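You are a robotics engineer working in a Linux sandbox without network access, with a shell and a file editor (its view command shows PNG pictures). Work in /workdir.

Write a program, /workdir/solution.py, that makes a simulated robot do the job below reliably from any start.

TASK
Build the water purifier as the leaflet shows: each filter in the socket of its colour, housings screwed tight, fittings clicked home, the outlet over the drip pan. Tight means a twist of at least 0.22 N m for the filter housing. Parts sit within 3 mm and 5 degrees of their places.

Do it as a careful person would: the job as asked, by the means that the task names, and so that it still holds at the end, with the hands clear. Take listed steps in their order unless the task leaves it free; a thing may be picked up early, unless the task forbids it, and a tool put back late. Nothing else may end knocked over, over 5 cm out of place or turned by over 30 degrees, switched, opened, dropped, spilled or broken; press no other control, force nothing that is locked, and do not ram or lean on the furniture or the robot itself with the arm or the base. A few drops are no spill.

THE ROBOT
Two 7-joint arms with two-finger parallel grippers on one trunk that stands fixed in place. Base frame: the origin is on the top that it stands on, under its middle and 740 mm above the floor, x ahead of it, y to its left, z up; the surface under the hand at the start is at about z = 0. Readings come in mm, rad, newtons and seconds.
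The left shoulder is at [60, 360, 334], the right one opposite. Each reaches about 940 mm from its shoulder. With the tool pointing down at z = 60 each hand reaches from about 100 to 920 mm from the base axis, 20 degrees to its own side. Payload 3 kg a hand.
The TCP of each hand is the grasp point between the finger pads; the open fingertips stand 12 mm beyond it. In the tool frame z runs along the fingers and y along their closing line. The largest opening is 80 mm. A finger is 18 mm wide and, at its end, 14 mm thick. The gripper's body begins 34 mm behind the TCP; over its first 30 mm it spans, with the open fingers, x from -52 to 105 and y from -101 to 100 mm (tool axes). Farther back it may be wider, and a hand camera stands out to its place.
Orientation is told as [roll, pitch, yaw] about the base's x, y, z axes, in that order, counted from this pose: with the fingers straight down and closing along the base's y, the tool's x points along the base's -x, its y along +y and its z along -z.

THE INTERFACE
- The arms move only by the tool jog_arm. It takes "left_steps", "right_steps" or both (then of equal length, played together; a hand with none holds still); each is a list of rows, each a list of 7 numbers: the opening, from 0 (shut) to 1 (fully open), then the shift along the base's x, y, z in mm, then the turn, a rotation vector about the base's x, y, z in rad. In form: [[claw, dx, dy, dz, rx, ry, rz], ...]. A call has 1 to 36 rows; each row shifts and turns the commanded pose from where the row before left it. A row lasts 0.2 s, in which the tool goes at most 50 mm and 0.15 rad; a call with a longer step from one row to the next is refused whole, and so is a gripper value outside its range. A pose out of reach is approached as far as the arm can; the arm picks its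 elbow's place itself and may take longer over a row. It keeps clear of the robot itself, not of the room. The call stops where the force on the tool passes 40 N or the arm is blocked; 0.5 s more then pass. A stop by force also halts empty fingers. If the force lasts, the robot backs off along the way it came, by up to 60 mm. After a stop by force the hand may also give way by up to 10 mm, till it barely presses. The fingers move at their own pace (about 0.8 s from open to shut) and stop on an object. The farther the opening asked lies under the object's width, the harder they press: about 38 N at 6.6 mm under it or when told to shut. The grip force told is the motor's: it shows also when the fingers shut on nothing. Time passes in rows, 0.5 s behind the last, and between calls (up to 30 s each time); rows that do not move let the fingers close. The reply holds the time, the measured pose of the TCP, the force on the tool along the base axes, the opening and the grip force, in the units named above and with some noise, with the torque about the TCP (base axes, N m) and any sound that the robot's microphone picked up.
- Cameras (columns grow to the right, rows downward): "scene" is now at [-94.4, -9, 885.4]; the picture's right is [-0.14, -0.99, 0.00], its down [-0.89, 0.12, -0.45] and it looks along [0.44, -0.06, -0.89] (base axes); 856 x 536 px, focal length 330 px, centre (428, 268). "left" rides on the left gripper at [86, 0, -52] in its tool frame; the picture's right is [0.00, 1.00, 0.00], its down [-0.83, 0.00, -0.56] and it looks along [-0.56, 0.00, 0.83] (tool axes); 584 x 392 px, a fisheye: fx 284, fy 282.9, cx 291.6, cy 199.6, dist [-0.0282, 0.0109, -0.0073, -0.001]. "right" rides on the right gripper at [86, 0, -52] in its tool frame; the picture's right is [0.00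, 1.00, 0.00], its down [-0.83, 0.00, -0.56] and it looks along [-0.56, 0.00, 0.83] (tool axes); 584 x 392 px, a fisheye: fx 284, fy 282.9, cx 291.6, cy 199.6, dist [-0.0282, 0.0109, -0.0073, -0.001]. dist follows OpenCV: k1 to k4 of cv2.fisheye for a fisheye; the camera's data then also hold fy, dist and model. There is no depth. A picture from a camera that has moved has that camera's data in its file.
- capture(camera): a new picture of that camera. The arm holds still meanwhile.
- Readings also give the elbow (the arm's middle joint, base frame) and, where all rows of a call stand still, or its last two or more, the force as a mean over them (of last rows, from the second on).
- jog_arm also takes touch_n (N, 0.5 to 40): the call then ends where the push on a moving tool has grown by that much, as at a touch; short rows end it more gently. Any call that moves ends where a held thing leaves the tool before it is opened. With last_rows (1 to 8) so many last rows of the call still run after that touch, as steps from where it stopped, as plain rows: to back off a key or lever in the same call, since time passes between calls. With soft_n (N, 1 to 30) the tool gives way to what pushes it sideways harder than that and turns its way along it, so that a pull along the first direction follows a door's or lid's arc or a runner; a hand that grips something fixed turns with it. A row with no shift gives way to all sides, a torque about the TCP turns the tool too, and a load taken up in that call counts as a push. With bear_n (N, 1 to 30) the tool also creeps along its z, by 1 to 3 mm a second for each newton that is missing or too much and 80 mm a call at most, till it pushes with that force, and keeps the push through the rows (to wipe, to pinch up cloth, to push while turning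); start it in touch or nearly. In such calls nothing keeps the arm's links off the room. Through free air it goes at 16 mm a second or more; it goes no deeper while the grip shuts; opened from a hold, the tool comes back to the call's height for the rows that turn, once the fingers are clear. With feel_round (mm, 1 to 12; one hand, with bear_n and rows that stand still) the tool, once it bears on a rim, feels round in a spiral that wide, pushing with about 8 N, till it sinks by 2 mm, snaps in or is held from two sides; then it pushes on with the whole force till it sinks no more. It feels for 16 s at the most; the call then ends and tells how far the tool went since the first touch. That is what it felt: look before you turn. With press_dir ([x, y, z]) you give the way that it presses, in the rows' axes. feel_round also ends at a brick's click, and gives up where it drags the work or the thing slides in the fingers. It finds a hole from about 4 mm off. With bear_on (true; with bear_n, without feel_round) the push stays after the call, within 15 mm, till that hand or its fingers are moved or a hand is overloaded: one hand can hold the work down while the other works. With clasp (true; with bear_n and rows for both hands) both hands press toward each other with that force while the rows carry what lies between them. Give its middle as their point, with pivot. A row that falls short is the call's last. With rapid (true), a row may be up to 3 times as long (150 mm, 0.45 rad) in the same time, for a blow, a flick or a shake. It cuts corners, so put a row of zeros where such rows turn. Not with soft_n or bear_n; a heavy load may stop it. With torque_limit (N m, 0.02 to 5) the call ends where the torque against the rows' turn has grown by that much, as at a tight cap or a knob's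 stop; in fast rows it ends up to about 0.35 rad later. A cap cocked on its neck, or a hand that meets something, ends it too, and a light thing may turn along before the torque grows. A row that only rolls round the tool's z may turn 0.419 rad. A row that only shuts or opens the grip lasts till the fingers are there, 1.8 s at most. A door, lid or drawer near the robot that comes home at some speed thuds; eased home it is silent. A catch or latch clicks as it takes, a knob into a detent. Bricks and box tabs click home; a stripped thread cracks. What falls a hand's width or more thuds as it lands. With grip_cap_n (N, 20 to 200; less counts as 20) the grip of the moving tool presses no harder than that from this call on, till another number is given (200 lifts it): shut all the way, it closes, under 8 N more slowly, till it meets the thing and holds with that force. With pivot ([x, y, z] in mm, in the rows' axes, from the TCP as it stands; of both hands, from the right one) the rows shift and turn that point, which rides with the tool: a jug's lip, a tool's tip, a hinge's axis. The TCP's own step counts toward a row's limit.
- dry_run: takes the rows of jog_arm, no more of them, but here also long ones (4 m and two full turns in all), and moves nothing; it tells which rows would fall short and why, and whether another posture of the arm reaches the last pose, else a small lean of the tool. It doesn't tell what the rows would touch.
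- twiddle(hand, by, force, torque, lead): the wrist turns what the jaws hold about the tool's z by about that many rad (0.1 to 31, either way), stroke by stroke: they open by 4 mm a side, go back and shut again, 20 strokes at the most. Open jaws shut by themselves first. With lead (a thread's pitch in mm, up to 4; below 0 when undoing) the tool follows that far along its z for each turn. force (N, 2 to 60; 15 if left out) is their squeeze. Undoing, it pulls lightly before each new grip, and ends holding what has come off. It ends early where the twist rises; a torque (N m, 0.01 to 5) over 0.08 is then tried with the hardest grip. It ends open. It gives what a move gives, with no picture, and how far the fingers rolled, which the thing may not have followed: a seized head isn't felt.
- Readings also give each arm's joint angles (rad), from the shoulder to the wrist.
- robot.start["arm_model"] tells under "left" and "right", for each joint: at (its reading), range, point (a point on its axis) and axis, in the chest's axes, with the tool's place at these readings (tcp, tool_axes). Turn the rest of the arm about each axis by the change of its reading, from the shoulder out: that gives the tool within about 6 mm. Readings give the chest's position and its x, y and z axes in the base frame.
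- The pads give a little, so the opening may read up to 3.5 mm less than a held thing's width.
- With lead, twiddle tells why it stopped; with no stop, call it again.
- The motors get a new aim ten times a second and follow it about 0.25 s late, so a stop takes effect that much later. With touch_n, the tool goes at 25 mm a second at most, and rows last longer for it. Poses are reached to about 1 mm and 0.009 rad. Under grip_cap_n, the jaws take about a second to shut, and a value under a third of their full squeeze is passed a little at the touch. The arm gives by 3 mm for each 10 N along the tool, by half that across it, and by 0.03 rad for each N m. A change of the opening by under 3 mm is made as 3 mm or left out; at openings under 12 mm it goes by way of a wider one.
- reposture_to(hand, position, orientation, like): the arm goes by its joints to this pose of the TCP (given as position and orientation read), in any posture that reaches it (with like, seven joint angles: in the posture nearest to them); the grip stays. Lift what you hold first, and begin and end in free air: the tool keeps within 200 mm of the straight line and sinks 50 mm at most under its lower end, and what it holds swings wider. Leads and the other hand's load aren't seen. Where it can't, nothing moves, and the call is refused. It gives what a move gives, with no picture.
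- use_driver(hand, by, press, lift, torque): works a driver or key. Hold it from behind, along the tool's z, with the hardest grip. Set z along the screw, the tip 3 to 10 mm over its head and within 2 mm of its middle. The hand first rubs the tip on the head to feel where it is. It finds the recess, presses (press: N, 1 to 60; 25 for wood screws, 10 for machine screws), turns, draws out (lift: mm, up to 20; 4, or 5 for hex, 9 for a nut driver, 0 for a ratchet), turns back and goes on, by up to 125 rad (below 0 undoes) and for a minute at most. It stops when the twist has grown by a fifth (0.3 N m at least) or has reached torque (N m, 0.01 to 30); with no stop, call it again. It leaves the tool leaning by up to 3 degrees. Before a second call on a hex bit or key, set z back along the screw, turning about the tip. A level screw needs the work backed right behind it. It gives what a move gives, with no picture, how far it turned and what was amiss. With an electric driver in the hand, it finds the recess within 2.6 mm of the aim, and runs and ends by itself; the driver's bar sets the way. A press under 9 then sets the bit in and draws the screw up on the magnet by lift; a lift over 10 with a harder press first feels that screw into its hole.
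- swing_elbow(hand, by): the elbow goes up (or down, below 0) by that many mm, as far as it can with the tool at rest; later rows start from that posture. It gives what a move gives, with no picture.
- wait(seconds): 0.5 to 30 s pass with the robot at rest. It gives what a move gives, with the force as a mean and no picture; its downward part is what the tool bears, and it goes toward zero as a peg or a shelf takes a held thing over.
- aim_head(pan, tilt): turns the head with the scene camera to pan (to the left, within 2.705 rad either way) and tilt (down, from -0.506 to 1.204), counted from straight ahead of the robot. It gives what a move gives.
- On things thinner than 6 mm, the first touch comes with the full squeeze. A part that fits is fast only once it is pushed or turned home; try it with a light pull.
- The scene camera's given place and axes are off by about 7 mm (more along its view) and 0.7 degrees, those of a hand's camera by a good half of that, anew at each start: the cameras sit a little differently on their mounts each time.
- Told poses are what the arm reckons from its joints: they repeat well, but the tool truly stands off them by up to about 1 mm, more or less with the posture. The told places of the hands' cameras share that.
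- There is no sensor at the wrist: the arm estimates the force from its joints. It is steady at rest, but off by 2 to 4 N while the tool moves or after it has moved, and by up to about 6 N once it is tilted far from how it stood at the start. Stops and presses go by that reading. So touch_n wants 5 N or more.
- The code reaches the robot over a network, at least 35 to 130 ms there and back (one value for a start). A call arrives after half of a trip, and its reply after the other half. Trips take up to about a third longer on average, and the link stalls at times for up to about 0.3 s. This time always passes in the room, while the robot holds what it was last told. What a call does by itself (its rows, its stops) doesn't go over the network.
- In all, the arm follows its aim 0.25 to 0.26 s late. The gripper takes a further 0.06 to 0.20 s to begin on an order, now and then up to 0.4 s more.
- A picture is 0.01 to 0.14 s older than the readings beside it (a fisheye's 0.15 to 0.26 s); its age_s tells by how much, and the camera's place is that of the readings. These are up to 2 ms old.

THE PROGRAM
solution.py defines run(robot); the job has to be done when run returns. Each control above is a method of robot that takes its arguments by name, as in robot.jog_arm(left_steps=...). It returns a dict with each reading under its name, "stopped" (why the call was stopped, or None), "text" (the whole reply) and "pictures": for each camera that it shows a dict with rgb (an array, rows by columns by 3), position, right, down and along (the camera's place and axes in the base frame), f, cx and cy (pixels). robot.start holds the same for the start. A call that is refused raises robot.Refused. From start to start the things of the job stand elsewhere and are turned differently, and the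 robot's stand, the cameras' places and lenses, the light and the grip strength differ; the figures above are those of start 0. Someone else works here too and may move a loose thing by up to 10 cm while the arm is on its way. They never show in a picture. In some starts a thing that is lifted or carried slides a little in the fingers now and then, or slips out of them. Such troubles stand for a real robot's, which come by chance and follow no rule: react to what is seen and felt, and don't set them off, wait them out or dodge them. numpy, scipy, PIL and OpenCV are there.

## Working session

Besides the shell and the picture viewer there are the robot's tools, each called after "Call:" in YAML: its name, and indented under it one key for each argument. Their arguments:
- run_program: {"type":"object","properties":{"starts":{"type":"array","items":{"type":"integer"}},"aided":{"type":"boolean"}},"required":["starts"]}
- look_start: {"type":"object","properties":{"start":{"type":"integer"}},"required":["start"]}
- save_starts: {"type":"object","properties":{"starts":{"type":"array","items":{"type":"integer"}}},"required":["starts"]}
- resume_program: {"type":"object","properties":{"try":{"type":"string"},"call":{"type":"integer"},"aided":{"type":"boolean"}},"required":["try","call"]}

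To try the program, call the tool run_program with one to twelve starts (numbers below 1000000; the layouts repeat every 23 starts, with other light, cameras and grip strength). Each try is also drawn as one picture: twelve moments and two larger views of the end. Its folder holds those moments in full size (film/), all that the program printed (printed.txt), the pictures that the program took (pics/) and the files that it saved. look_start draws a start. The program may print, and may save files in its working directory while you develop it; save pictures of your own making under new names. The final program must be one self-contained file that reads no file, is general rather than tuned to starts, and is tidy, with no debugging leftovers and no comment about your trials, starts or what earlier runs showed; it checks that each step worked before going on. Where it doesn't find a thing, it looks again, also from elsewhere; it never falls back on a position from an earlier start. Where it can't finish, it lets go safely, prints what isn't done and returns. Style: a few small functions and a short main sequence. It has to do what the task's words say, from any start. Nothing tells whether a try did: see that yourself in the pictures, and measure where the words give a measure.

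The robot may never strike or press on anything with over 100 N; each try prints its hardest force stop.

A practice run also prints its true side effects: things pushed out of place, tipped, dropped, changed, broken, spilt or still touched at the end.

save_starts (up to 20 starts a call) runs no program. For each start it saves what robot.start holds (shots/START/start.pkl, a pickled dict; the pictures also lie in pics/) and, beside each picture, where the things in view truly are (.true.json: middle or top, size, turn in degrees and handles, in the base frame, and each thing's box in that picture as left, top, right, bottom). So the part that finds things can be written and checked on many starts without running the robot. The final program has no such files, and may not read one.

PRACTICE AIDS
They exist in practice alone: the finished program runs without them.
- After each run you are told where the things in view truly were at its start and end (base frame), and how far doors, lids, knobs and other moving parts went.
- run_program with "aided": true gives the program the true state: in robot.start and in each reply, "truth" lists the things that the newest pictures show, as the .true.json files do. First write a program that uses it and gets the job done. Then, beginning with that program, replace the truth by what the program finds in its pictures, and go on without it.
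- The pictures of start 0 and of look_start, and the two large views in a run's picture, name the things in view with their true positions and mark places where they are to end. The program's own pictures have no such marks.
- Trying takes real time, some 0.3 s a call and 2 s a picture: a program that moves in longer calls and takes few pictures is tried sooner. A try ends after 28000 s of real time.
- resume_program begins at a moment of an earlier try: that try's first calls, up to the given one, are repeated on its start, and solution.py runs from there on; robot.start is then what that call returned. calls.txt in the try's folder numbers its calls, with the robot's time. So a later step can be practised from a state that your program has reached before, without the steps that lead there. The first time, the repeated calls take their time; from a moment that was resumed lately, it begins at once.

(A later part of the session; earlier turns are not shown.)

```bash
cd /workdir; cat src/40_plan.py src/50_robot.py
```

```text
# ---------------------------------------------------------------- planning

HOVER = 90
SWEEP = np.array([650, 650, 450, 550, 280, 280, 130])


class Thing:
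    """A shape at a pose; doubt is the gap, in mm, that an arm keeps from it at the least."""

    def __init__(self, shape, pose, doubt, kind=None):
        self.shape, self.pose, self.doubt, self.kind = shape, pose, doubt, kind
        self.seat, self.last, self.failed, self.seen = None, None, [], 0.

    @property
    def middle(self):
        return self.pose[:3, 3] + (self.pose[:3, :3] @ self.kind.middle if self.kind else 0)


class Clutter:
    """Things and balls to keep clear of."""

    def __init__(self, things, balls=(), reach=4):
        blocks = [(thing.pose @ solid.at, solid.half, solid.profile is not None, solid.bore, 0, thing.doubt)
                  for thing in things for solid in thing.shape]
        blocks += [(frame(ball[:3]), np.zeros(3), False, 0, ball[3], 15) for ball in balls]
        poses, self.half, self.turned, self.bore, self.radius, self.doubt = map(np.array, zip(*blocks))
        self.inverse, self.centre = inv(poses)[:, :3], poses[:, :3, 3]
        self.reach = norm(self.half, axis=1) + self.radius + reach * self.doubt

    def room(self, balls):
        """The gap round each ball, counted in doubts, up to four."""
        flat = balls.reshape(-1, 4)
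        i, j = np.nonzero(cdist(flat[:, :3], self.centre) - flat[:, 3:] < self.reach)
        p = np.einsum('nij,nj->ni', self.inverse[j], np.c_[flat[i, :3], np.ones(len(i))])
        turned = self.turned[j]
        p[turned, 0], p[turned, 1] = np.hypot(p[turned, 0], p[turned, 1]), 0
        d = np.abs(p) - self.half[j]
        d[:, 0] = np.where(self.bore[j] > 0, np.maximum(d[:, 0], self.bore[j] - p[:, 0]), d[:, 0])
        gap = norm(np.maximum(d, 0), axis=1) + np.minimum(d.max(1), 0) - self.radius[j] - flat[i, 3]
        room = np.full(len(flat), 4.)
        np.minimum.at(room, i, gap / self.doubt[j])
        return room.reshape(balls.shape[:-1])


def arm_room(side, clutter, q, in_hand):
    """The least room that postures leave to the clutter and to the arm itself."""
    balls = arm_balls(side, q, in_hand)
    coarse = balls[6][..., ::2, :]
    shoulder = ball_gap(np.concatenate(balls[4:6] + [coarse], -2), np.concatenate(balls[:2], -2))
    forearm = ball_gap(coarse, np.concatenate(balls[2:4] + [balls[4][..., :3, :]], -2))
    return np.minimum(clutter.room(np.concatenate(balls[1:], -2)).min(-1), np.minimum(shoulder - 25, forearm) / 6)


def rate(side, clutter, tools, hands, hover=HOVER):
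    """For each tool pose, the cost and the posture of the best way to come down on it; inf where there is none."""
    costs, best = np.full(len(tools), np.inf), np.zeros((len(tools), 7))
    hands = np.broadcast_to(hands, (len(tools), *hands.shape[-2:]))
    if len(tools) > 300:
        halves = [rate(side, clutter, *half, hover) for half in zip(np.array_split(tools, 2), np.array_split(hands, 2))]
        return [np.concatenate(both) for both in zip(*halves)]
    room = clutter.room(carry(tools, hands))
    k = np.flatnonzero(room.min(1) > 1)
    for lift in (.2, .5, 1):
        room[k] = np.minimum(room[k], clutter.room(carry(shift(z=lift * hover) @ tools[k], hands[k])))
        k = k[room[k].min(1) > 1]
    q, index = postures(side, tools[k])
    index = k[index]
    order = np.lexsort((strain(q), index))
    rank = np.arange(len(order)) - np.searchsorted(index[order], index[order])
    order = order[np.isin(rank, (0, 2, 5, 9, 14, 20, 28))]
    if len(order):
        q, index = q[order], index[order]
        above, reached = follow(side, q, shift(z=hover) @ tools[index])
        links = np.minimum(arm_room(side, clutter, q, hands[index, ::9] - (0, 0, 0, 8)),
                           arm_room(side, clutter, above, hands[index]))
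        cost = (np.maximum(strain(q), strain(above)) + 2 * ((above - q) ** 2).sum(1) + .3 * (4 - links) ** 2
                + .5 * (4 - np.sort(room[index], 1)[:, :12].mean(1)) ** 2)
        cost[~reached | (links < 1)] = np.inf
        order = np.argsort(-cost)
        costs[index[order]], best[index[order]] = cost[order], q[order]
    return costs, best


def route(side, clutter, start, goal, in_hand):
    """Postures that lead from start to goal with room to spare, found by growing a tree from either end."""
    random = np.random.default_rng()
    for spare in (18, 8, 0):
        balls = in_hand + (0, 0, 0, spare)
        ends = arm_room(side, clutter, np.array([start, goal]), balls)

        def clear(a, b):
            q = np.linspace(a, b, int(norm((b - a) * SWEEP) / 14) + 2)
            away = norm((q[:, None] - [start, goal]) * SWEEP, axis=-1)
            wanted = np.minimum(2, (ends - .1 + np.maximum(0, away - 25) / 20).min(1))
            return all((arm_room(side, clutter, q[k::4], balls) > wanted[k::4]).all() for k in range(min(4, len(q))))

        if clear(start, goal):
            return [goal]
        trees = [[start]], [[goal]]
        for attempt in range(300):
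            if attempt % 5 < 3:
                near = start + random.random() * (goal - start) + random.normal(0, .25 + attempt / 250, 7)
                via = near + random.random() * .4 * (PARKED - near)
            else:
                tip = trees[attempt % 2][random.integers(len(trees[attempt % 2]))][-1]
                via = follow(side, tip, frame(random.normal((0, 0, 80), 60)) @ link_frames(side, tip)[1])[0]
            via = np.clip(via, LIMITS[0] + .1, LIMITS[1] - .1)
            links, tool = link_frames(side, via)
            if spare and (tool[0, 3] < 0 or links[3][2, 3] < 480) or arm_room(side, clutter, via, balls) < 2:
                continue
            joined = []
            for tree in trees:
                branch = min(tree, key=lambda path: norm((path[-1] - via) * SWEEP))
                if clear(branch[-1], via):
                    tree.append(branch + [via])
                    joined.append(tree[-1])
            if len(joined) == 2:
                path, short = joined[0] + joined[1][-2::-1], [start]
                while len(path) > 1:
                    path = path[next((k for k in range(len(path) - 1, 1, -1) if clear(path[0], path[k])), 1):]
                    short.append(path[0])
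                return short[1:]
    raise Trouble(f'no free way for the {side} arm')


# ---------------------------------------------------------------- the robot

class Arm:
    """One arm; load is the part in its fingers, held that part's pose in the tool frame, hold its arm and grasp."""

    def __init__(self, cell, side):
        self.cell, self.side = cell, side
        self.opening = min(80., self.gap)
        self.load = self.held = self.hold = None

    def read(self, name):
        return np.array(self.cell.reading[f'{self.side}_{name}'], float)

    @property
    def gap(self):
        return float(self.read('finger_gap'))

    @property
    def joints(self):
        return self.read('joint angles')

    @property
    def tool(self):
        return frame(self.read('position'), Rotation.from_euler('xyz', self.read('orientation')).as_matrix()) @ DOWN

    def in_hand(self):
        hand = hand_balls(self.gap)
        return np.vstack([hand, carry(self.held, self.load.kind.balls)]) if self.load else hand

    def clutter(self, things=None, now=False):
        """The things to keep clear of, with the other arm where it is now or else where it parks."""
        other = next(arm for arm in self.cell.arms if arm is not self)
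        balls = np.vstack(arm_balls(other.side, other.joints if now else PARKED, np.array([(0, 0, -65, 115.)])))
        return Clutter(self.cell.bounds + (self.cell.things() if things is None else things), balls)

    def play(self, rows, **options):
        """Plays rows of shift and turn; tells why they were stopped, if they were."""
        rows = [[self.opening / 80, *map(float, row)] for row in rows]
        return self.cell.call('jog_arm', **{self.side + '_steps': rows}, **options)['stopped']

    def way_to(self, goal):
        return np.r_[(goal - self.tool)[:3, 3], rotvec(goal @ inv(self.tool))]

    def jog(self, goal, step=20., **options):
        """Goes straight toward a tool pose close by; tells why it was stopped, if it was."""
        way = self.way_to(goal)
        count = min(36, int(max(norm(way[:3]) / step, norm(way[3:]) / .1)) + 1)
        return self.play([way / count] * count, **options)

    def check_at(self, goal):
        if norm(self.way_to(goal) * (1, 1, 1, 60, 60, 60)) > 4:
            log('    missed by', self.way_to(goal))
            raise Trouble(f'the {self.side} hand did not get to its place')

    def go(self, goal, **options):
        """Goes straight to a tool pose close by, and makes sure that it got there."""
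        if stopped := self.jog(goal, **options):
            raise Trouble(f'the {self.side} hand was hindered: {stopped}')
        self.check_at(goal)

    def grip(self, opening, **options):
        self.opening = float(opening)
        self.play([np.zeros(6)], **options)

    def press(self, force):
        self.play([np.zeros(6)] * 5, bear_n=force, press_dir=[0, 0, -1])

    def shove(self, force):
        """Goes slowly down till it pushes with a force; unlike a press, this does not plunge where the work gives way."""
        missing = max(5, force - self.read('force')[2])
        self.jog(shift(z=-4 - missing / 3) @ self.tool, step=.7, touch_n=missing)

    def swing(self, q, depth=0):
        """Goes straight by the joints to a posture, in pieces that the robot accepts; tells whether it took that one."""
        start = self.joints
        path = link_frames(self.side, np.linspace(start, q, 9))[1]
        sag = min(path[0, 2, 3], path[-1, 2, 3]) - path[:, 2, 3].min()
        bulge = norm(path[:, :3, 3] - np.linspace(path[0, :3, 3], path[-1, :3, 3], 9), axis=1).max()
        if sag < 25 and bulge < 100:
            angles = Rotation.from_matrix((path[-1] @ DOWN)[:3, :3]).as_euler('xyz')
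            with contextlib.suppress(self.cell.robot.Refused):
                if stopped := self.cell.call('reposture_to', hand=self.side, position=path[-1, :3, 3].tolist(),
                                             orientation=angles.tolist(), like=q.tolist())['stopped']:
                    raise Trouble(f'the {self.side} arm was hindered: {stopped}')
                if np.abs(self.joints - q).max() > .25: log('  posture', start, q, self.joints)
                return np.abs(self.joints - q).max() < .25
            log('refused', depth, start, q)
        if depth < 3:
            return self.swing((start + q) / 2, depth + 1) and self.swing(q, depth + 1)
        self.go(path[-1], touch_n=15)
        return True

    def travel(self, q):
        """Goes round the clutter to a posture, and plans anew where the arm takes another one on the way."""
        for _ in range(4):
            if np.abs(q - self.joints).max() < .01 or all(
                    map(self.swing, route(self.side, self.clutter(now=True), self.joints, q, self.in_hand()))):
                return
        self.check_at(link_frames(self.side, q)[1])

    def reach(self, goal):
        """Goes through free air to a tool pose close by, keeping its posture."""
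        for _ in range(3):
            q, reached = follow(self.side, self.joints, goal)
            if reached and self.swing(q):
                return
        self.go(goal, touch_n=15)


class Cell:
    """The robot and what is known of the things round it."""

    def __init__(self, robot):
        self.robot, self.reading, self.heard = robot, robot.start, ''
        self.arms = [Arm(self, side) for side in MIRROR]
        self.cameras = {name: Camera() for name in (*MIRROR, 'scene')}
        self.bounds = [Thing([box(WOOD, (-1500, -1500, -50), (1500, 1500, 0), step=5000)], np.eye(4), 1.5),
                       Thing([box(DARK, (-1500, -110, 800), (-50, 110, 1000), step=5000),
                              box(DARK, (-1500, -30, 0), (-60, 30, 1500), step=5000)], np.eye(4), 10),
                       *(Thing([lathe(WHITE, [(103, 0), (103, 200)])], shift(60, y), 2) for y in (-360, 360))]
        self.fixtures, self.parts = robot_fixtures(), [Thing(kind.shape, None, 3, kind) for kind in KIT]
        self.base, self.leaflet = Thing(BASE, None, 1.5), Thing(LEAFLET, None, 6)
        self.active, self.middle, self.leads, self.searched = self.arms[0], None, [], []

    def call(self, name, **arguments):
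        self.reading = getattr(self.robot, name)(**arguments)
        note(self, name, arguments)
        self.heard += ''.join(line for line in self.reading['text'].splitlines() if line.startswith('heard'))
        for arm in self.arms:
            if arm.load and arm.gap < max(1, arm.load.kind.widths[arm.hold[1]] - 6):
                part, arm.load, part.pose = arm.load, None, arm.tool @ arm.held
                self.lose(part)
                raise Trouble(f'the {part.kind.name} slipped out of the fingers')
        return self.reading

    def look(self, name):
        self.call('wait', seconds=.5)
        balls = np.vstack([np.vstack(arm_balls(arm.side, arm.joints, hand_balls(arm.gap))) for arm in self.arms])
        reply = self.robot.capture(camera=name)
        dump(self, name, reply, balls)
        return View(reply['pictures'][name], self.cameras[name], balls)

    def use(self, arm, q):
        """Takes an arm to a posture, with the other one out of its way."""
        for other in self.arms:
            if other is not arm:
                other.travel(PARKED)
        self.active = arm
        arm.travel(q)

    def things(self, *but):
        but += tuple(arm.load for arm in self.arms)
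        things = [*self.fixtures, self.leaflet, self.base, *self.parts]
        return [thing for thing in things if thing.pose is not None and thing not in but]

    def loose(self, kind=None):
        return [part for part in self.parts if part.seat is None and kind in (None, part.kind)]

    def lost(self):
        return [part for part in self.parts if part.pose is None]

    def lose(self, part):
        """Takes a part's pose as unknown, but keeps the last one as a lead for the search."""
        self.leads.append(part.middle * (1, 1, 0))
        part.pose, part.last = None, part.pose

    def move_base(self, pose):
        self.base.pose = pose
        for part in self.parts:
            if part.seat is not None:
                part.pose = pose @ part.seat


def robot_fixtures():
    """The arms' feet and the post that bears the head."""
    foot = [lathe(WHITE, [(74, 0), (74, 60)]), lathe(WHITE, [(64, 60), (64, 150)]),
            box(WHITE, (-155, -95, 0), (-20, 95, 100), step=50)]
    post = [lathe(DARK, [(52, 0), (52, 45)]), box(DARK, (-40, -30, 45), (85, 30, 95), step=50),
            *(rod(DARK, (-.1 * z, 0, z), (-.1 * z - 15, 0, z + 150), 30) for z in range(0, 900, 150))]
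    return [Thing(post, np.eye(4), 6), *(Thing(foot, shift(60, y), 5) for y in (-360, 360))]
```

```bash
cd /workdir; cat src/65_find.py src/70_survey.py src/75_search.py
```

```text
# ---------------------------------------------------------------- finding parts that lie anyhow

PLATE = [box(WHITE, (-185, -95, TOP - 1), (185, 95, TOP), step=8)]
FREELY = (6, 6, 6, .15, .15, .15)


def novelty(cell, view):
    """For each pixel, how much more it looks like each colour than like the bare table or base; and where that is told."""
    colours = likeness(cv2.GaussianBlur(view.rgb, (0, 0), .7))
    light = np.log(cv2.blur(cv2.morphologyEx(view.rgb[..., 1], cv2.MORPH_CLOSE, np.ones((3, 3))), (3, 3)) + 6)
    top = Thing([box(WOOD, (*10 - TABLE / 2, -1), (*TABLE / 2 - 10, 0), step=40)], frame(cell.middle), 0)
    free = view.open & ~view.cover([*cell.things(cell.base), Thing(BASE[2:], cell.base.pose, 0)])
    plate = free & view.cover([Thing(PLATE, cell.base.pose, 0)], 1) > 0
    table = free & view.cover([top], 1) & ~view.cover([cell.base]) > 0
    bare = colours[..., WOOD].copy()
    if plate.sum() > 300:
        y, x = np.array(np.nonzero(plate)) / 300
        terms, weights = np.c_[x ** 0, x, y, x * x, x * y, y * y], np.ones(len(x))
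        for _ in range(8):
            rest = light[plate] - terms @ np.linalg.lstsq(terms * weights[:, None], light[plate] * weights, rcond=None)[0]
            weights = 1 / (1 + (rest / .05) ** 2)
        bare[plate] = ramp(np.abs(rest), .16, .04) * ramp(colours[plate][:, WHITE], 0, .6)
    colours[..., CHROME] = 1
    gain = colours - bare[..., None]
    return np.where(gain > 0, gain, 1.5 * gain).astype(np.float32), (plate | table).astype(np.float32)


class Space:
    """A grid of points, each with the colours that the pictures show there unaccounted for, and its gap to known things."""

    def __init__(self, cell, views, low, high, step):
        self.low, self.step = np.array([*low, -step]), step
        grid = np.stack(np.meshgrid(*(np.arange(a, b, step) for a, b in zip(self.low, (*high, 190))), indexing='ij'), -1)
        votes, total = np.zeros(grid.shape[:3] + (8,), np.float32), np.full(grid.shape[:3], .6, np.float32)
        for view in views:
            gain, told = novelty(cell, view)
            halves = gain[..., :4].copy(), gain[..., 4:].copy()
            for k, points in enumerate(grid):
                p = apply(inv(view.pose), points)
                uv = view.pixels(p)
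                weight = sample(told, uv) * (350 / norm(p, axis=-1).clip(350)) ** 3
                votes[k] += np.dstack([sample(half, uv) for half in halves]) * weight[..., None]
                total[k] += weight
        votes /= total[..., None]
        clutter = Clutter([Thing(thing.shape, thing.pose, 3) for thing in cell.things() + cell.bounds])
        self.gap = 3 * np.concatenate([clutter.room(np.dstack([points, 0 * points[..., 0]])).ravel() for points in grid])
        self.size, self.points, self.votes = grid.shape[:3], grid.reshape(-1, 3), votes.reshape(-1, 8)
        self.votes[self.gap < -2] = -1.5

    def index(self, points):
        return np.ravel_multi_index(np.moveaxis(np.round((points - self.low) / self.step).astype(int), -1, 0), self.size, 'clip')

    def scorer(self, kind):
        """A measure of how well poses of a part, about its middle, fill what is unaccounted for and rest on something;
        and the points within the part that it goes by, with their colours."""
        cloud = np.random.default_rng(0).uniform(kind.points.min(0) - 10, kind.points.max(0) + 10, (30000, 3))
        gaps = np.array([solid.distance(cloud) for solid in kind.shape])
        gap, colours = gaps.min(0), np.array([solid.colour for solid in kind.shape])[gaps.argmin(0)]
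        own = np.unique(colours)
        within = np.concatenate([np.flatnonzero((gap < 0) & (gap > -3) & (colours == c))[:80 // len(own)] for c in own])
        probes, n = np.r_[within, np.flatnonzero((gap > 5) & (gap < 9))[:50]], len(within)
        cloud, colours = cloud[probes] - kind.middle, colours[probes]

        def score(poses):
            k = self.index(apply(poses, cloud))
            votes = self.votes[k, colours]
            return votes[:, :n].mean(1) - .5 * votes[:, n:].clip(0).mean(1) - .03 * (self.gap[k[:, :n]].min(1) - 4).clip(0)
        return score, cloud[:n], colours[:n]

    def matches(self, kind, count, likely):
        """The best poses for a part at different places and attitudes, with their scores, climbed to from many guesses;
        and those of some likely poses that fit, with a bonus."""
        random, (score, cloud, colours) = np.random.default_rng(), self.scorer(kind)
        anchors, poses = random.integers(len(cloud), size=30000), frame(R=Rotation.random(30000).as_matrix())
        for colour in np.unique(colours):
            chance, k = self.votes[:, colour].clip(1e-3).astype(float) ** 3, colours[anchors] == colour
            poses[k, :3, 3] = random.choice(self.points, k.sum(), p=chance / chance.sum())
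        poses[:, :3, 3] -= np.einsum('nij,nj->ni', poses[:, :3, :3], cloud[anchors])
        scores, ups = np.concatenate([*map(score, np.split(poses, 15))]), attitudes(kind)

        def ranks():
            niche = np.c_[poses[:, :2, 3] // 90, (poses[:, 2, :3] @ ups.reshape(-1, 3).T).argmax(1) % ups.shape[1]] @ (9000, 90, 1)
            order = np.lexsort((-scores, niche))
            return (np.arange(len(order)) - np.searchsorted(niche[order], niche[order]))[np.argsort(order)]

        for kept, spread in zip(np.geomspace(2500, 600, 90).astype(int), np.geomspace(7, 1.2, 90)):
            best = np.argsort(.008 * ranks() - scores)[:kept]
            poses, scores = poses[best], scores[best]
            moves = random.normal(0, spread, (kept, 6)) * (random.random((kept, 6)) < .6)
            tried = poses @ frame(moves[:, :3], Rotation.from_rotvec(moves[:, 3:] / norm(cloud, axis=1).mean()).as_matrix())
            better = (new := score(tried)) > scores
            poses[better], scores[better] = tried[better], new[better]
        best = np.argsort(ranks() - scores)[:count]
        found = [(scores[k], poses[k] @ frame(-kind.middle)) for k in best if scores[k] > max(0, scores.max() - .35)]
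        return found + [(new + .2, pose) for pose in likely if (new := score(pose[None] @ frame(kind.middle))[0]) > .25]


def attitudes(kind):
    """Directions in a part that may point up, some 45 degrees apart, for each of its turns that look alike."""
    ups = np.zeros((len(kind.alike), 0, 3))
    for up in unit(np.array([v for v in itertools.product((0, -1, 1), repeat=3) if any(v)])):
        if (ups @ up < .95).all():
            ups = np.concatenate([ups, (kind.alike[:, :3, :3] @ up)[:, None]], 1)
    return ups


def as_rested(kind, pose):
    """The pose of rest on the table that is nearest to a pose, and whether the two are all but the same."""
    rests = (kind.rests[:, None] @ kind.alike).reshape(-1, 4, 4)
    rest = rests[np.argmax(rests[:, 2, :3] @ pose[2, :3])]
    R = pose @ inv(rest)
    rest = turn(2, np.arctan2(R[1, 0] - R[0, 1], R[0, 0] + R[1, 1])) @ rest
    way = apply(pose - rest, kind.middle[None])[0]
    return shift(*way[:2]) @ rest, R[2, 2] > .975 and abs(way[2]) < 5


def astray(part):
    return not as_rested(part.kind, part.pose)[1]


def guesses(cell, views, low, high, step, count):
    """Where and how the pictures show the lost parts: pairs of a merit and a thing, the best first."""
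    space, found = Space(cell, views, low, high, step), []
    for kind in {part.kind for part in cell.lost()}:
        fallen = [shift(z=floor - apply(part.last, kind.points)[:, 2].min()) @ part.last
                  for part in cell.lost() if part.kind is kind and part.last is not None for floor in (0, TOP)]
        for score, pose in space.matches(kind, count, fallen):
            guess = Thing(kind.shape, pose, 0, kind)
            shown = nearest_views(views, guess.middle, 4)
            support = settle(guess, shown, cell.things(), FREELY, (6, 4, 3, 2, 1.5, 1, 1))
            if kind is GASKET and guess.pose[2, 2] < 0:
                guess.pose = guess.pose @ shift(z=8) @ turn(0, np.pi)
            if not astray(guess):
                guess.pose = as_rested(kind, guess.pose)[0]
                support = settle(guess, shown, cell.things(), widths=(3, 2, 1.5, 1, 1)) + .05
            guess.info = score, support
            found.append((.5 * score + support, guess))
    return sorted(found, key=lambda pair: -pair[0])


# ---------------------------------------------------------------- looking round

def find_table(view):
    """The middle of the table top, where a rectangle of its size covers the most wood."""
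    x, y = np.meshgrid(np.arange(-250, 1000, 5.), np.arange(-1400, 1400, 5.), indexing='ij')
    uv = view.project(np.stack([x, y, 0 * x], -1))
    r, g, b = np.moveaxis(sample(view.rgb, uv), -1, 0)
    votes = sample(view.open, uv, cv2.INTER_NEAREST) * (((r > 1.3 * g) & (g > 1.2 * b)) - .3)
    score = cv2.boxFilter(votes, -1, TABLE[::-1] // 5, borderType=cv2.BORDER_CONSTANT)
    best = score > score.max() - .002
    return np.array([x[best].mean(), y[best].mean(), 0])


def walls(middle):
    """Bounds behind the table and at both its ends."""
    x, y = TABLE / 2
    shape = [box(WHITE, low, high, step=5000) for low, high in (
        ((x + 20, -2000, -700), (x + 300, 2000, 1500)), ((-1500, y + 20, -700), (1500, y + 300, 1500)),
        ((-1500, -y - 400, -700), (1500, -y - 150, 1500)))]
    return Thing(shape, frame(middle), 15)


def look_from(cell, tools, sides=MIRROR):
    """Takes a hand to the easiest of these poses, the other one out of its way, and takes a picture."""
    choices = []
    for arm in cell.arms:
        if arm.side in sides:
            costs, q = rate(arm.side, arm.clutter(), tools, arm.in_hand(), hover=0)
            costs += .15 * ((q - arm.joints) ** 2).sum(1)
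            choices.append((costs.min(), q[costs.argmin()], arm))
    cost, q, arm = min(choices, key=lambda choice: choice[0])
    if np.isfinite(cost):
        cell.use(arm, q)
        return cell.look(arm.side)


@contextlib.contextmanager
def unknown_space(cell, shape):
    """Keeps the arms out of a space in which unseen things may stand."""
    cell.bounds.append(thing := Thing(shape, np.eye(4), 10))
    try:
        yield
    finally:
        cell.bounds.remove(thing)


def unknown_table(cell):
    return unknown_space(cell, [box(WOOD, (-100, -1200, 0), (900, 1200, 110), step=5000),
                                box(WOOD, (560, -1200, 0), (900, 1200, 290), step=5000)])


def get_ready(cell):
    """Parks the arms and finds the table."""
    for arm in cell.arms:
        x, y, z = arm.tool[:3, 3]
        arm.jog(shift(min(0, 560 - x), 0, max(0, 450 - z)) @ arm.tool, step=40)
    with unknown_table(cell):
        for arm in cell.arms:
            arm.travel(PARKED)
    cell.call('aim_head', pan=0, tilt=1.15)
    cell.middle = find_table(cell.look('scene'))
    cell.bounds.append(walls(cell.middle))


def survey(cell, scatter=0):
    """Pictures of the whole table from above; with scatter, from other places each time."""
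    views, random = [], np.random.default_rng()
    for k, y in enumerate(np.linspace(-560, 560, 5)):
        for x in (-190, 130)[::(-1) ** k]:
            spot = cell.middle + (x, y, 0) + random.uniform(-scatter, scatter, 3) * (1, 1, 0)
            views.append(look_from(cell, viewpoints(spot, 440, [0, .2, -.2]), ['left' if spot[1] > 0 else 'right']))
    return [view for view in views if view]


def base_matches(cell, views, yaws, count):
    chart = Chart(views, cell.fixtures, cell.middle[:2] - TABLE / 2, cell.middle[:2] + TABLE / 2, (20, 38, 56), 8.)
    return chart.matches(BASE, np.eye(4), 215, yaws, count)


def find_base(cell, views):
    matches = base_matches(cell, views, np.arange(0, 2 * np.pi, .05), 1)
    if not matches or matches[0][0] < .45:
        raise Trouble('the purifier base is not to be seen')
    cell.move_base(matches[0][1])


def circle_base(cell):
    """Pictures of the base from several sides, with either hand."""
    views = []
    for arm in sorted(cell.arms, key=lambda arm: -norm(arm.joints - PARKED)):
        for k, spins in enumerate(np.array([[8, 7, 6, 5], [2, 3, 1, 4], [22, 21, 23, 20], [16, 17, 18, 19]])):
            tools = viewpoints(cell.base.middle + (0, 0, TOP), (270, 230)[k % 2], (0, .25, .5))
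            views.append(look_from(cell, tools.reshape(24, -1, 4, 4)[spins].reshape(-1, 4, 4), [arm.side]))
    return [view for view in views if view]


def calibrate(cell, views):
    """Fits the base's pose and the hand cameras' seats on their mounts to pictures of the base."""
    base = cell.base
    for widths, slack in (((7, 6, 5, 4, 3), .01), ((3, 2, 2, 1.5), .1), ((1.5, 1, 1), .1)):
        unknowns = [(base, (20, 20, .1, .0005, .0005, .1), frame(base.middle))]
        unknowns += [(cell.cameras[side], (4, 4, 6, .008, .008, .008), None) for side in MIRROR]
        unknowns += [(view, np.repeat([slack, slack / 1000], 3), None) for view in views]
        fit(sights := [Sight(view, base, cell.fixtures) for view in views], unknowns, widths)
    log('base', p6(cell.base.pose), [p6(cell.cameras[side].mount) for side in MIRROR], np.round([sight.support for sight in sights], 2))
    if np.percentile([sight.support for sight in sights], 25) < .4:
        raise Trouble('the pictures do not agree on the place of the base')


def find_leaflet(cell, views):
    chart = Chart(views, cell.things(), cell.middle[:2] + (0, -400), cell.middle[:2] + (380, 400), (6, 20), 10.)
    matches = chart.matches(LEAFLET, np.eye(4), 250, np.arange(-.5, .5, .03) - QUARTER, 6)
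    guesses = [Thing(LEAFLET, pose, 6) for _, pose in matches]
    support = [settle(guess, nearest_views(views, guess.middle, 4), cell.things(), widths=(10, 8, 6, 4, 3, 2, 1.5))
               for guess in guesses]
    log('leaflet', np.round(support, 2))
    if max(support, default=0) < .4:
        raise Trouble('the leaflet is not to be seen')
    cell.leaflet.pose = guesses[np.argmax(support)].pose


def filter_seats(cell, views):
    """For each filter, the seat of the socket that has its colour."""
    rims = (cell.base.pose @ np.array(SEATS)[:, None] @ ALL_ROUND @ shift(20.8, 0, RIM - TOP))[..., :3, 3]
    looks = sum((likeness(sample(view.rgb, view.project(rims))) * sample(view.open, view.project(rims))[..., None]).mean(1)
                for view in views)
    colours = [colour for _, colour in SOCKETS.values()]
    log('sockets', (looks[:, colours] / len(views)).round(2).tolist())
    return [SEATS[k] for k in max(itertools.permutations(range(4)), key=lambda order: looks[order, colours].sum())]


def take_stock(cell, scatter):
    """Finds the base, the leaflet and the parts; returns the seats of the filters."""
    cell.base.pose = cell.leaflet.pose = None
    for camera in cell.cameras.values():
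        camera.mount = np.eye(4)
    with unknown_table(cell):
        views = survey(cell, scatter)
        find_base(cell, views)
        close = circle_base(cell)
    calibrate(cell, close + nearest_views(views, cell.base.middle, 6))
    find_leaflet(cell, views + close)
    recognise(views + close, cell.things(), cell.parts, cell.middle[:2] - TABLE / 2 + 20, cell.middle[:2] + TABLE / 2 - 20)
    save(cell, 'survey.pkl')
    return filter_seats(cell, close)


def look_round(cell):
    """Takes stock of the table, again from other places if need be; returns the seats of the filters."""
    get_ready(cell)
    for scatter in (0, 60):
        with contextlib.suppress(Trouble):
            return take_stock(cell, scatter)
    return take_stock(cell, 60)


# ---------------------------------------------------------------- looking again

WIDE = (8, 6, 4, 3, 2, 1.5, 1)


def look_at(cell, point, distance=300):
    """Pictures of a place from four sides, with the hands kept over whatever may stand on the table."""
    arm = cell.active
    if (low := (carry(arm.tool, arm.in_hand()) @ (0, 0, 1, -1)).min()) < 120:
        arm.jog(shift(z=140 - low) @ arm.tool, step=30)
    with unknown_space(cell, [box(WOOD, (-100, -1200, 0), (900, 1200, 115), step=5000)]):
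        views = [look_from(cell, side) for side in viewpoints(point, distance, (-.45, -.65)).reshape(4, -1, 4, 4)]
        if sum(map(bool, views)) < 3:
            views += [look_from(cell, side) for side in viewpoints(point, 380, (.3, 0, -.3)).reshape(3, -1, 4, 4)]
    return [view for view in views if view]


def has_left(cell, part, views):
    """Whether pictures that show a part's place well fail to show the part there. Several close ones also refit its pose."""
    others = cell.things(part) + [arm.load for arm in cell.arms if arm.load]
    shown = [view for view in nearest_views(views, part.middle, 4)
             if norm(ray := view.pose[:3, 3] - part.middle) < min(600, 3 * ray[2]) and Sight(view, part, others).clear > .6]
    if not shown:
        return False
    guess = Thing(part.shape, part.pose, 0, part.kind)
    support = settle(guess, shown, others, (3, 3, .15, .001, .001, .05), (3, 2, 1.5, 1, 1))
    if support < .5: log('    left?', part.kind.name, part.middle, '%.2f' % support, len(shown), off(cell, part))
    if len(shown) < 3 or astray(part):
        return support < .27
    if support > .6 and norm(shown[2].pose[:3, 3] - part.middle) < 450:
        part.pose = guess.pose
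    return support < .42


def recheck(cell, views):
    for part in cell.loose():
        if part.pose is not None and has_left(cell, part, views):
            cell.lose(part)


def adopt(cell, guess):
    part = next(part for part in cell.lost() if part.kind is guess.kind)
    part.pose = guess.pose
    for seat in SEATS if part.kind is GASKET else ():
        if norm(part.middle - apply(cell.base.pose @ seat, GASKET.middle[None])) < 3.5:
            part.seat, part.pose = seat, cell.base.pose @ seat
    log('  found', part.kind.name, part.middle.round(), 'tilt %.0f' % np.degrees(np.arccos(part.pose[2, 2].clip(-1, 1))), np.round(guess.info, 2), 'astray' * astray(part), off(cell, part))


def identify(cell, place):
    """Looks closely at a place and takes note of the lost parts that it plainly shows; returns the next best guess."""
    TAG[:] = ['close', str(COUNT[0])]
    views = look_at(cell, place, 240)
    TAG[:] = []
    recheck(cell, views)
    while cell.lost() and (found := guesses(cell, views, place[:2] - 120, place[:2] + 120, 3, 20)):
        log('    guesses', [(g.kind.name, *np.round(g.info, 2).tolist()) for _, g in found[:4]])
        if found[0][0] < .85:
            return found[:1]
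        adopt(cell, found[0][1])
    return []


def refind(cell, part):
    """Looks how a part has come to lie."""
    lead = len(cell.leads)
    cell.lose(part)
    identify(cell, cell.leads[lead])
    if part.pose is None:
        raise Trouble(f'the {part.kind.name} is not where it was left')
    del cell.leads[lead]


def sweep(cell, views, spot, reach):
    """Places where pictures of a wide area may show the lost parts, the likeliest first."""
    recheck(cell, views)
    low, high = cell.middle[:2] - TABLE / 2, cell.middle[:2] + TABLE / 2
    found = guesses(cell, views, np.maximum(low, spot[:2] - reach), np.minimum(high, spot[:2] + reach), 5, 30)
    found.sort(key=lambda pair: .3 * sum(norm(pair[1].middle - place) < 70 for place in cell.searched) - pair[0])
    log('  sweep', reach, [(g.kind.name, g.middle.round().tolist(), round(m, 2)) for m, g in found[:4]], 't%.0f' % cell.reading['time'])
    return [guess.middle for _, guess in found]


def search(cell, spot):
    """Finds the base and the parts that have left their places: at the leads, then round a spot, then all over the table."""
    views, doubtful, places = refind_base(cell), [], []
    recheck(cell, views)

    def visit(targets, count):
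        for place in targets:
            if count and (cell.lost() or not places) and all(norm((place - other)[:2]) > 60 for other in places):
                count -= 1
                places.append(place)
                log('  place', place.round(), 't%.0f' % cell.reading['time'])
                doubtful.extend(identify(cell, place))

    visit(cell.leads, 8)
    if cell.lost():
        views += look_at(cell, spot, 360)
        visit(sweep(cell, views, spot, 330), len(cell.lost()) + 1)
    if cell.lost():
        with unknown_table(cell):
            views += survey(cell, 60)
        visit(sweep(cell, views, spot, 2000), len(cell.lost()) + 2)
    cell.leads, cell.searched = [], cell.searched + places if cell.lost() else []
    for merit, guess in sorted(doubtful, key=lambda pair: -pair[0]):
        if merit > .5 and any(part.kind is guess.kind for part in cell.lost()) and not overlaps(guess, cell.things(cell.base)):
            adopt(cell, guess)


def sight_base(cell, views, pose):
    """The base as pictures show it near a pose, and what share of its outline they bear out."""
    guess = Thing(BASE, pose, 0)
    others = [Thing(part.shape, pose @ inv(cell.base.pose) @ part.pose, 2) for part in cell.parts if part.seat is not None]
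    others += cell.fixtures + [part for part in cell.loose() if part.pose is not None]
    return guess, settle(guess, views, others, (6, 6, .15, .001, .001, .03), WIDE)


def refind_base(cell):
    """Measures the base's pose anew, since it may slide or be moved; returns the pictures."""
    views, before = look_at(cell, cell.base.middle + (0, 0, TOP)), cell.base.pose
    guess, support = sight_base(cell, views, before)
    if support < .5:
        yaws = np.arctan2(before[1, 0], before[0, 0]) + np.arange(-.8, .8, .04)
        poses = [before] + [pose for _, pose in base_matches(cell, views, yaws, 4)]
        guess, support = max((sight_base(cell, views, pose) for pose in poses), key=lambda pair: pair[1])
    log('    refind base %.2f' % support, p6(inv(before) @ guess.pose))
    if support < .4:
        raise Trouble('the purifier base is not to be seen')
    cell.move_base(guess.pose)
    log('    ', base_off(cell, 0))
    return views


def base_stays(cell, views):
    guess, support = sight_base(cell, views, cell.base.pose)
    corners = np.array([(-150, 0, TOP), (150, 0, TOP)])
    log('    base %.2f' % support, p6(inv(cell.base.pose) @ guess.pose)[[0, 1, 5]], base_off(cell, 0))
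    return support > .5 and norm(apply(guess.pose, corners) - apply(cell.base.pose, corners), axis=1).max() < 1.6
```

```bash
cd /workdir; cat src/88_seat.py src/90_build.py
```

```text
# ---------------------------------------------------------------- putting parts in

TIGHT = .55
TAPS = frame(np.r_[1.4 * ALL_ROUND[[0, 12, 4, 16, 8, 20], :3, 0], 3.3 * ALL_ROUND[[3, 15, 9, 21, 0, 12, 6, 18], :3, 0]])


def height(arm, goal):
    return (arm.tool @ arm.held - goal)[2, 3]


def slip_on(arm, goal, slack):
    """Lowers a gasket round its socket till the fingertips all but meet the rim."""
    for z in (2.5, -1.2):
        arm.reach(shift(z=z) @ goal @ inv(arm.held))
        say(arm, 'slip', goal)


def free_gasket(cell, gasket):
    """Presses on the high side of a gasket that is wedged on its socket, and draws it out over the rim."""
    high = frame((cell.base.pose @ gasket.seat)[:3, 3], rot(2, np.arctan2(*-gasket.pose[1::-1, 2])))
    tools = high @ shift(27, 0, 54) @ HALF_TURN @ DOWN
    arm, k = approach(cell, tools, 0, 30, gasket)
    arm.reach(tools[k])
    arm.jog(shift(z=-22) @ tools[k], step=2, touch_n=6)
    arm.play(np.outer([0] * 2 + [.85] * 8 + [0] * 4, np.r_[high[:3, 0], 0, 0, 0]), bear_n=10)
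    arm.jog(shift(z=70) @ arm.tool)


def tap(arm, goal):
    lower(arm, goal)
    say(arm, 'touch', goal)
    arm.press(9)
    say(arm, 'bear', goal)


def slide_in(arm, goal, slack):
    """Lowers a part into its seat; where it stops on a rim, tries a little to each side while the grip holds steady."""
    gap = arm.gap
    tap(arm, goal)
    for aside in TAPS:
        if height(arm, goal) > slack and abs(arm.gap - gap) < .6:
            arm.jog(shift(z=5) @ arm.tool)
            arm.jog(shift(z=height(arm, goal)) @ aside @ goal @ inv(arm.held))
            tap(arm, aside @ goal)
    if not -9 < height(arm, goal) < slack + 1.5:
        raise Trouble(f'the {arm.load.kind.name} does not go into its seat')


def push_in(arm, goal, slack):
    """Pushes a filter into its socket till it sinks no more."""
    slide_in(arm, goal, slack)
    for force in (18, 22, 22, 25, 25):
        before = height(arm, goal)
        arm.press(force)
        say(arm, 'push', goal)
        if force > 18 and before - height(arm, goal) < .5:
            break
    if height(arm, goal) > slack / 2:
        raise Trouble(f'the {arm.load.kind.name} does not go home')


def click_in(arm, goal, slack):
    """Pushes a fitting onto its pegs, harder and harder, till it is heard to click."""
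    arm.cell.heard = ''
    slide_in(arm, goal, slack)
    arm.grip(0, grip_cap_n=FIRM)
    for force in (20, 26, 31, 36):
        if 'snap' not in arm.cell.heard:
            arm.shove(force)
            say(arm, 'push', goal)
    if 'snap' not in arm.cell.heard:
        raise Trouble(f'the {arm.load.kind.name} does not click')


def screw_tight(cell, step):
    """Grips a housing's cap from above and turns it down its thread till the twist rises."""
    housing = step.part
    tools = housing.pose @ ALL_ROUND @ grasp(0, 0, 94)
    arm, k = approach(cell, tools, 72, 45, housing, lambda q: .5 * (q[:, 6] + .8) ** 2)
    arm.reach(shift(z=25) @ tools[k])
    arm.go(tools[k], touch_n=8)
    for _ in range(3):
        reply = cell.call('twiddle', hand=arm.side, by=10, force=30, torque=TIGHT, lead=4)
        step.rolled += float(re.search(r'fingers rolled: (\S+)', reply['text'])[1])
        step.tight = step.rolled > 14 and 'twist' in (reply['stopped'] or '')
        housing.seat = step.seat @ shift(z=step.stop * max(0, 1 - step.rolled / 15))
        housing.pose = cell.base.pose @ housing.seat
        log('    rolled %.1f' % step.rolled, 't%.0f' % reply['time'], (arm.tool - tools[k])[:3, 3])
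        if step.tight or step.rolled > 19:
            break
    arm.jog(shift(z=50) @ arm.tool)
    if not step.tight:
        raise Trouble('the housing does not screw tight')


def seems_moved(cell, view, goal):
    """Whether a picture that looks down on the base fails to show it in its place."""
    whole, support = sight_base(cell, [view], cell.base.pose)
    log('    whole %.2f n%d z%.0f' % (support, whole.seen, view.pose[2, 3]), (whole.pose @ inv(cell.base.pose) @ goal - goal)[:2, 3], base_off(cell, 0))
    return view.pose[2, 3] > TOP + 70 and whole.seen > 20 and (support < .3 or norm(whole.pose @ inv(cell.base.pose) @ goal - goal) > 6)


def sight_seat(arm, view, goal):
    """Corrects a pose on the base by where the picture shows the sockets and pegs round it."""
    cell, near = arm.cell, goal[:3, 3]
    shape = [solid for solid in BASE[2:] if norm((cell.base.pose @ solid.at)[:3, 3] - near) < 125]
    guesses = [Thing(shape, shift(*start) @ cell.base.pose, 0) for start in ((0, 0), (3, 0), (-3, 0), (0, 3), (0, -3))]
    support = [settle(guess, [view], cell.things(cell.base) + [arm.load], (3, 3, .3, .001, .001, .005),
                      (12, 9, 6, 4, 3, 2, 1.5, 1), frame(near)) for guess in guesses]
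    seen = guesses[np.argmax(support)].pose @ inv(cell.base.pose) @ goal
    log('    close %.2f' % max(support), (seen - goal)[:3, 3])
    return seen if max(support) > .4 and norm((seen - goal)[:3, 3]) < 3 else goal


def sits(cell, part, views):
    """Whether pictures show a part in its seat. A gasket that sticks on its socket is given that pose."""
    part.pose = cell.base.pose @ part.seat
    guess, others = Thing(part.shape, part.pose, 0, part.kind), cell.things(part)
    support = settle(guess, views, others, (1.5, 1.5, 1, .02, .02, .02), (4, 3, 2, 1.5, 1, 1))
    log('    sits %.2f' % support, p6(inv(cell.base.pose @ part.seat) @ guess.pose))
    if part.kind is not GASKET:
        return support > .33
    ways = shift(3.5, 0, 16.5) @ turn(1, .42), shift(0, 0, 12) @ turn(1, .15)
    stuck = [Thing(part.shape, part.pose @ T @ way, 0, GASKET) for T in ALL_ROUND[::3] for way in ways]
    supports = [settle(other, views, others, (2, 2, 2, .1, .1, .1), (7, 5, 4, 3, 2, 1.5, 1)) for other in stuck]
    log('    hangs %.2f' % max(supports), p6(inv(part.pose) @ stuck[np.argmax(supports)].pose))
    if max(supports) > max(.45, support + .1) and stuck[np.argmax(supports)].pose[2, 3] > TOP + 5:
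        part.pose = stuck[np.argmax(supports)].pose
        return False
    return support > .55 and norm(guess.middle - part.middle) < 3


# ---------------------------------------------------------------- building

class Step:
    """A part's seat on the base and how it is put in. Counted up from the seat: entry is where the part meets the
    base, stop where the hand lets go of it, and slack how much higher it may seem to be once it has gone in.
    The hand leans by no more than lean, in degrees."""

    def __init__(self, name, kind, seat, put_in, entry, stop=0., slack=5., lean=180):
        self.name, self.kind, self.seat, self.put_in = name, kind, seat, put_in
        self.entry, self.stop, self.slack, self.lean = entry, stop, slack, np.radians(lean)
        self.part, self.tried, self.doubted, self.rolled, self.tight = None, [], False, 0., kind is not HOUSING


def leaflet_steps(sockets):
    """The steps in the leaflet's order, given the seat of each filter."""
    return ([Step(f'gasket {k}', GASKET, seat, slip_on, 22, 20.5, lean=5) for k, seat in enumerate(SEATS, 1)]
            + [Step(kind.name, kind, seat, push_in, 22, slack=14) for kind, seat in zip(FILTERS, sockets)]
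            + [Step(f'housing {k}', HOUSING, seat @ shift(z=8), slide_in, 88, 10, 2.5) for k, seat in enumerate(SEATS, 1)]
            + [Step(f'jumper {k}', JUMPER, seat, click_in, 9, lean=50) for k, seat in enumerate(JUMPER_SEATS, 1)]
            + [Step('gauge', GAUGE, GAUGE_SEAT, click_in, 9), Step('knob', KNOB, KNOB_SEAT, click_in, 9),
               Step('drip pan', PAN, PAN_SEAT, slide_in, 5, slack=2), Step('drip grid', GRID, PAN_SEAT @ shift(z=4), slide_in, 14, 3),
               Step('outlet', OUTLET, OUTLET_SEAT @ turn(2, -.018), click_in, 9)])


def make_room(cell, step):
    """Before a tall part goes in, moves the parts away that it would wall in."""
    for part in cell.loose() if step.kind in (*FILTERS, HOUSING) else ():
        if part in cell.things() and part.kind not in FILTERS and norm(part.middle - (cell.base.pose @ step.seat)[:3, 3]) < 220:
            if pickups(cell, part, towers(cell)).costs.min() > pickups(cell, part).costs.min() + 2.5:
                log('  walled in', part.kind.name, part.middle)
                shelve(cell, part)


def fetch(cell, step):
    """Brings a part over its seat, by way of stopovers where it needs a new grasp; returns the arm and the pose."""
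    kind, parts = step.kind, [part for part in cell.loose(step.kind) if part.pose is not None]
    if not parts:
        raise Trouble(f'no {kind.name} is to be seen')
    for _ in range(4):
        seats = cell.base.pose @ step.seat @ shift(z=step.stop) @ kind.alike
        home = Holds(cell, kind, seats, cell.things(*parts[:len(parts) == 1]), step.entry - step.stop + 45)
        home.shun(step.tried)
        home.costs[:, -kind.grasps[:kind.usual, 2, 2] < np.cos(step.lean)] = np.inf
        part, start = min(((part, pickups(cell, part)) for part in parts),
                          key=lambda pair: min((pair[1].costs + home.costs).min(), pair[1].costs.min() + 2 * DETOUR))
        hold, goal = choose(cell, part, start, home)
        arm, parts = take(cell, part, hold, start), [part]
        if goal is home:
            step.tried.append(hold)
            hover_over(arm, home.poses[hold] @ inv(arm.held), home.q[hold], home.hover)
            return arm, home.poses[hold]
        set_down(arm, goal.poses[hold], goal.q[hold])
    raise Trouble(f'no good grasp of the {kind.name}')


def place(cell, step):
    """Fetches a part, lines it up with its seat by a picture of both, and puts it in."""
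    arm, goal = fetch(cell, step)
    over = shift(z=step.entry - step.stop)
    arm.reach(shift(z=12) @ over @ goal @ inv(arm.held))
    view = cell.look(arm.side)
    watch_load(arm, view)
    if not step.doubted and seems_moved(cell, view, goal):
        step.doubted = True
        raise Trouble('the base has been moved')
    goal = sight_seat(arm, view, goal)
    arm.reach(shift(z=5) @ over @ goal @ inv(arm.held))
    step.put_in(arm, goal, step.slack)
    step.part, arm.load.seat = arm.load, step.seat @ shift(z=0 if step.tight else step.stop)
    step.part.doubt = 2
    let_go(arm, cell.base.pose @ step.part.seat)


def confirm(cell, step):
    """Looks whether the part sits and the base has stayed: from where the hand is, and if need be from all round."""
    part = step.part
    for pushes_left in (2, 1, 0):
        views = [cell.look(cell.active.side)]
        if base_stays(cell, views) and sits(cell, part, views) or sits(cell, part, refind_base(cell)):
            return truth_at(cell, part.seat, 12)
        if not (pushes_left and part.kind is GASKET and part.pose[2, 3] > TOP + 5):
            break
        free_gasket(cell, part)
    part.seat, step.part = None, None
    raise Trouble(f'the {part.kind.name} does not sit in its place')


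def tidy_up(cell):
    """Brings the parts that lie anyhow to rest on the table, the topmost first."""
    for _ in range(6):
        if strays := [part for part in cell.loose() if part.pose is not None and astray(part)]:
            shelve(cell, max(strays, key=lambda part: part.middle[2]))


def install(cell, step):
    step.part = step.part or next((part for part in cell.parts if part.kind is step.kind and part.seat is step.seat), None)
    if step.part is None:
        tidy_up(cell)
        make_room(cell, step)
        place(cell, step)
    if not step.tight:
        screw_tight(cell, step)
    confirm(cell, step)


def unblock(cell, part):
    """Gets at a part: by a spare grasp, by moving a neighbour that is in the way, or by drawing it into the open."""
    def movable(thing):
        return len(thing.failed) < 3 and np.isfinite(pickups(cell, thing, spare=True).costs).any()

    def hinders(other):
        pose, other.pose = other.pose, None
        freed, other.pose = part.seat is not None or movable(part), pose
        return freed

    if part.seat is None and movable(part):
        return shelve(cell, part)
    near = [other for other in cell.loose() if other in cell.things(part) and norm(other.middle - part.middle) < 200]
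    near = [other for other in sorted(near, key=lambda other: norm(other.middle - part.middle))[:4] if movable(other)]
    if other := next(filter(hinders, near), None):
        return shelve(cell, other)
    if part.seat is None:
        try:
            drag(cell, part)
        except Blocked:
            if not near:
                raise
            shelve(cell, near[0])


def free_hand(arm):
    """Takes a hand off its work, and sets down what it holds."""
    if not arm.load:
        arm.grip(min(80, max(arm.opening, arm.gap + PLAY)))
        return withdraw(arm)
    arm.jog(shift(z=max(30, 130 - (arm.tool @ arm.held)[2, 3] + 30 * (arm.load.kind is HOUSING))) @ arm.tool)
    set_down(arm, *choose_spot(arm))


def recover(cell, trouble):
    if isinstance(trouble, Blocked) and not cell.active.load:
        return unblock(cell, trouble.part)
    cell.leads.append(spot := cell.active.tool[:3, 3] * (1, 1, 0))
    free_hand(cell.active)
    search(cell, spot)


def carry_out(cell, step):
    """Does a step; after trouble it gets its bearings and tries again, several times."""
    trouble = None
    for _ in range(14):
        try:
            if trouble:
                recover(cell, trouble)
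            log('STEP', step.name, 't%.0f' % cell.reading['time'])
            return install(cell, step)
        except Trouble as caught:
            trouble = caught
            log('!!', caught, 't%.0f' % cell.reading['time'])
    raise trouble


def give_up(arm):
    """Empties a hand: at a free spot if it can, else by lowering its load till that rests."""
    with contextlib.suppress(Trouble):
        free_hand(arm)
    if arm.load:
        with contextlib.suppress(Trouble):
            arm.jog(shift(z=-arm.tool[2, 3]) @ arm.tool, touch_n=6)
            let_go(arm, arm.tool @ arm.held)


def run(robot):
    cell, steps = Cell(robot), leaflet_steps(SEATS)
    try:
        steps = leaflet_steps(look_round(cell))
        if cell.lost():
            search(cell, cell.base.middle)
        while steps:
            carry_out(cell, steps[0])
            save(cell)
            steps.pop(0)
    except (Trouble, robot.Refused) as trouble:
        print(f'Stopped because {trouble}. Not done: {", ".join(step.name for step in steps)}.')
        give_up(cell.active)
    for arm in cell.arms:
        with contextlib.suppress(Trouble):
            arm.travel(PARKED)
```

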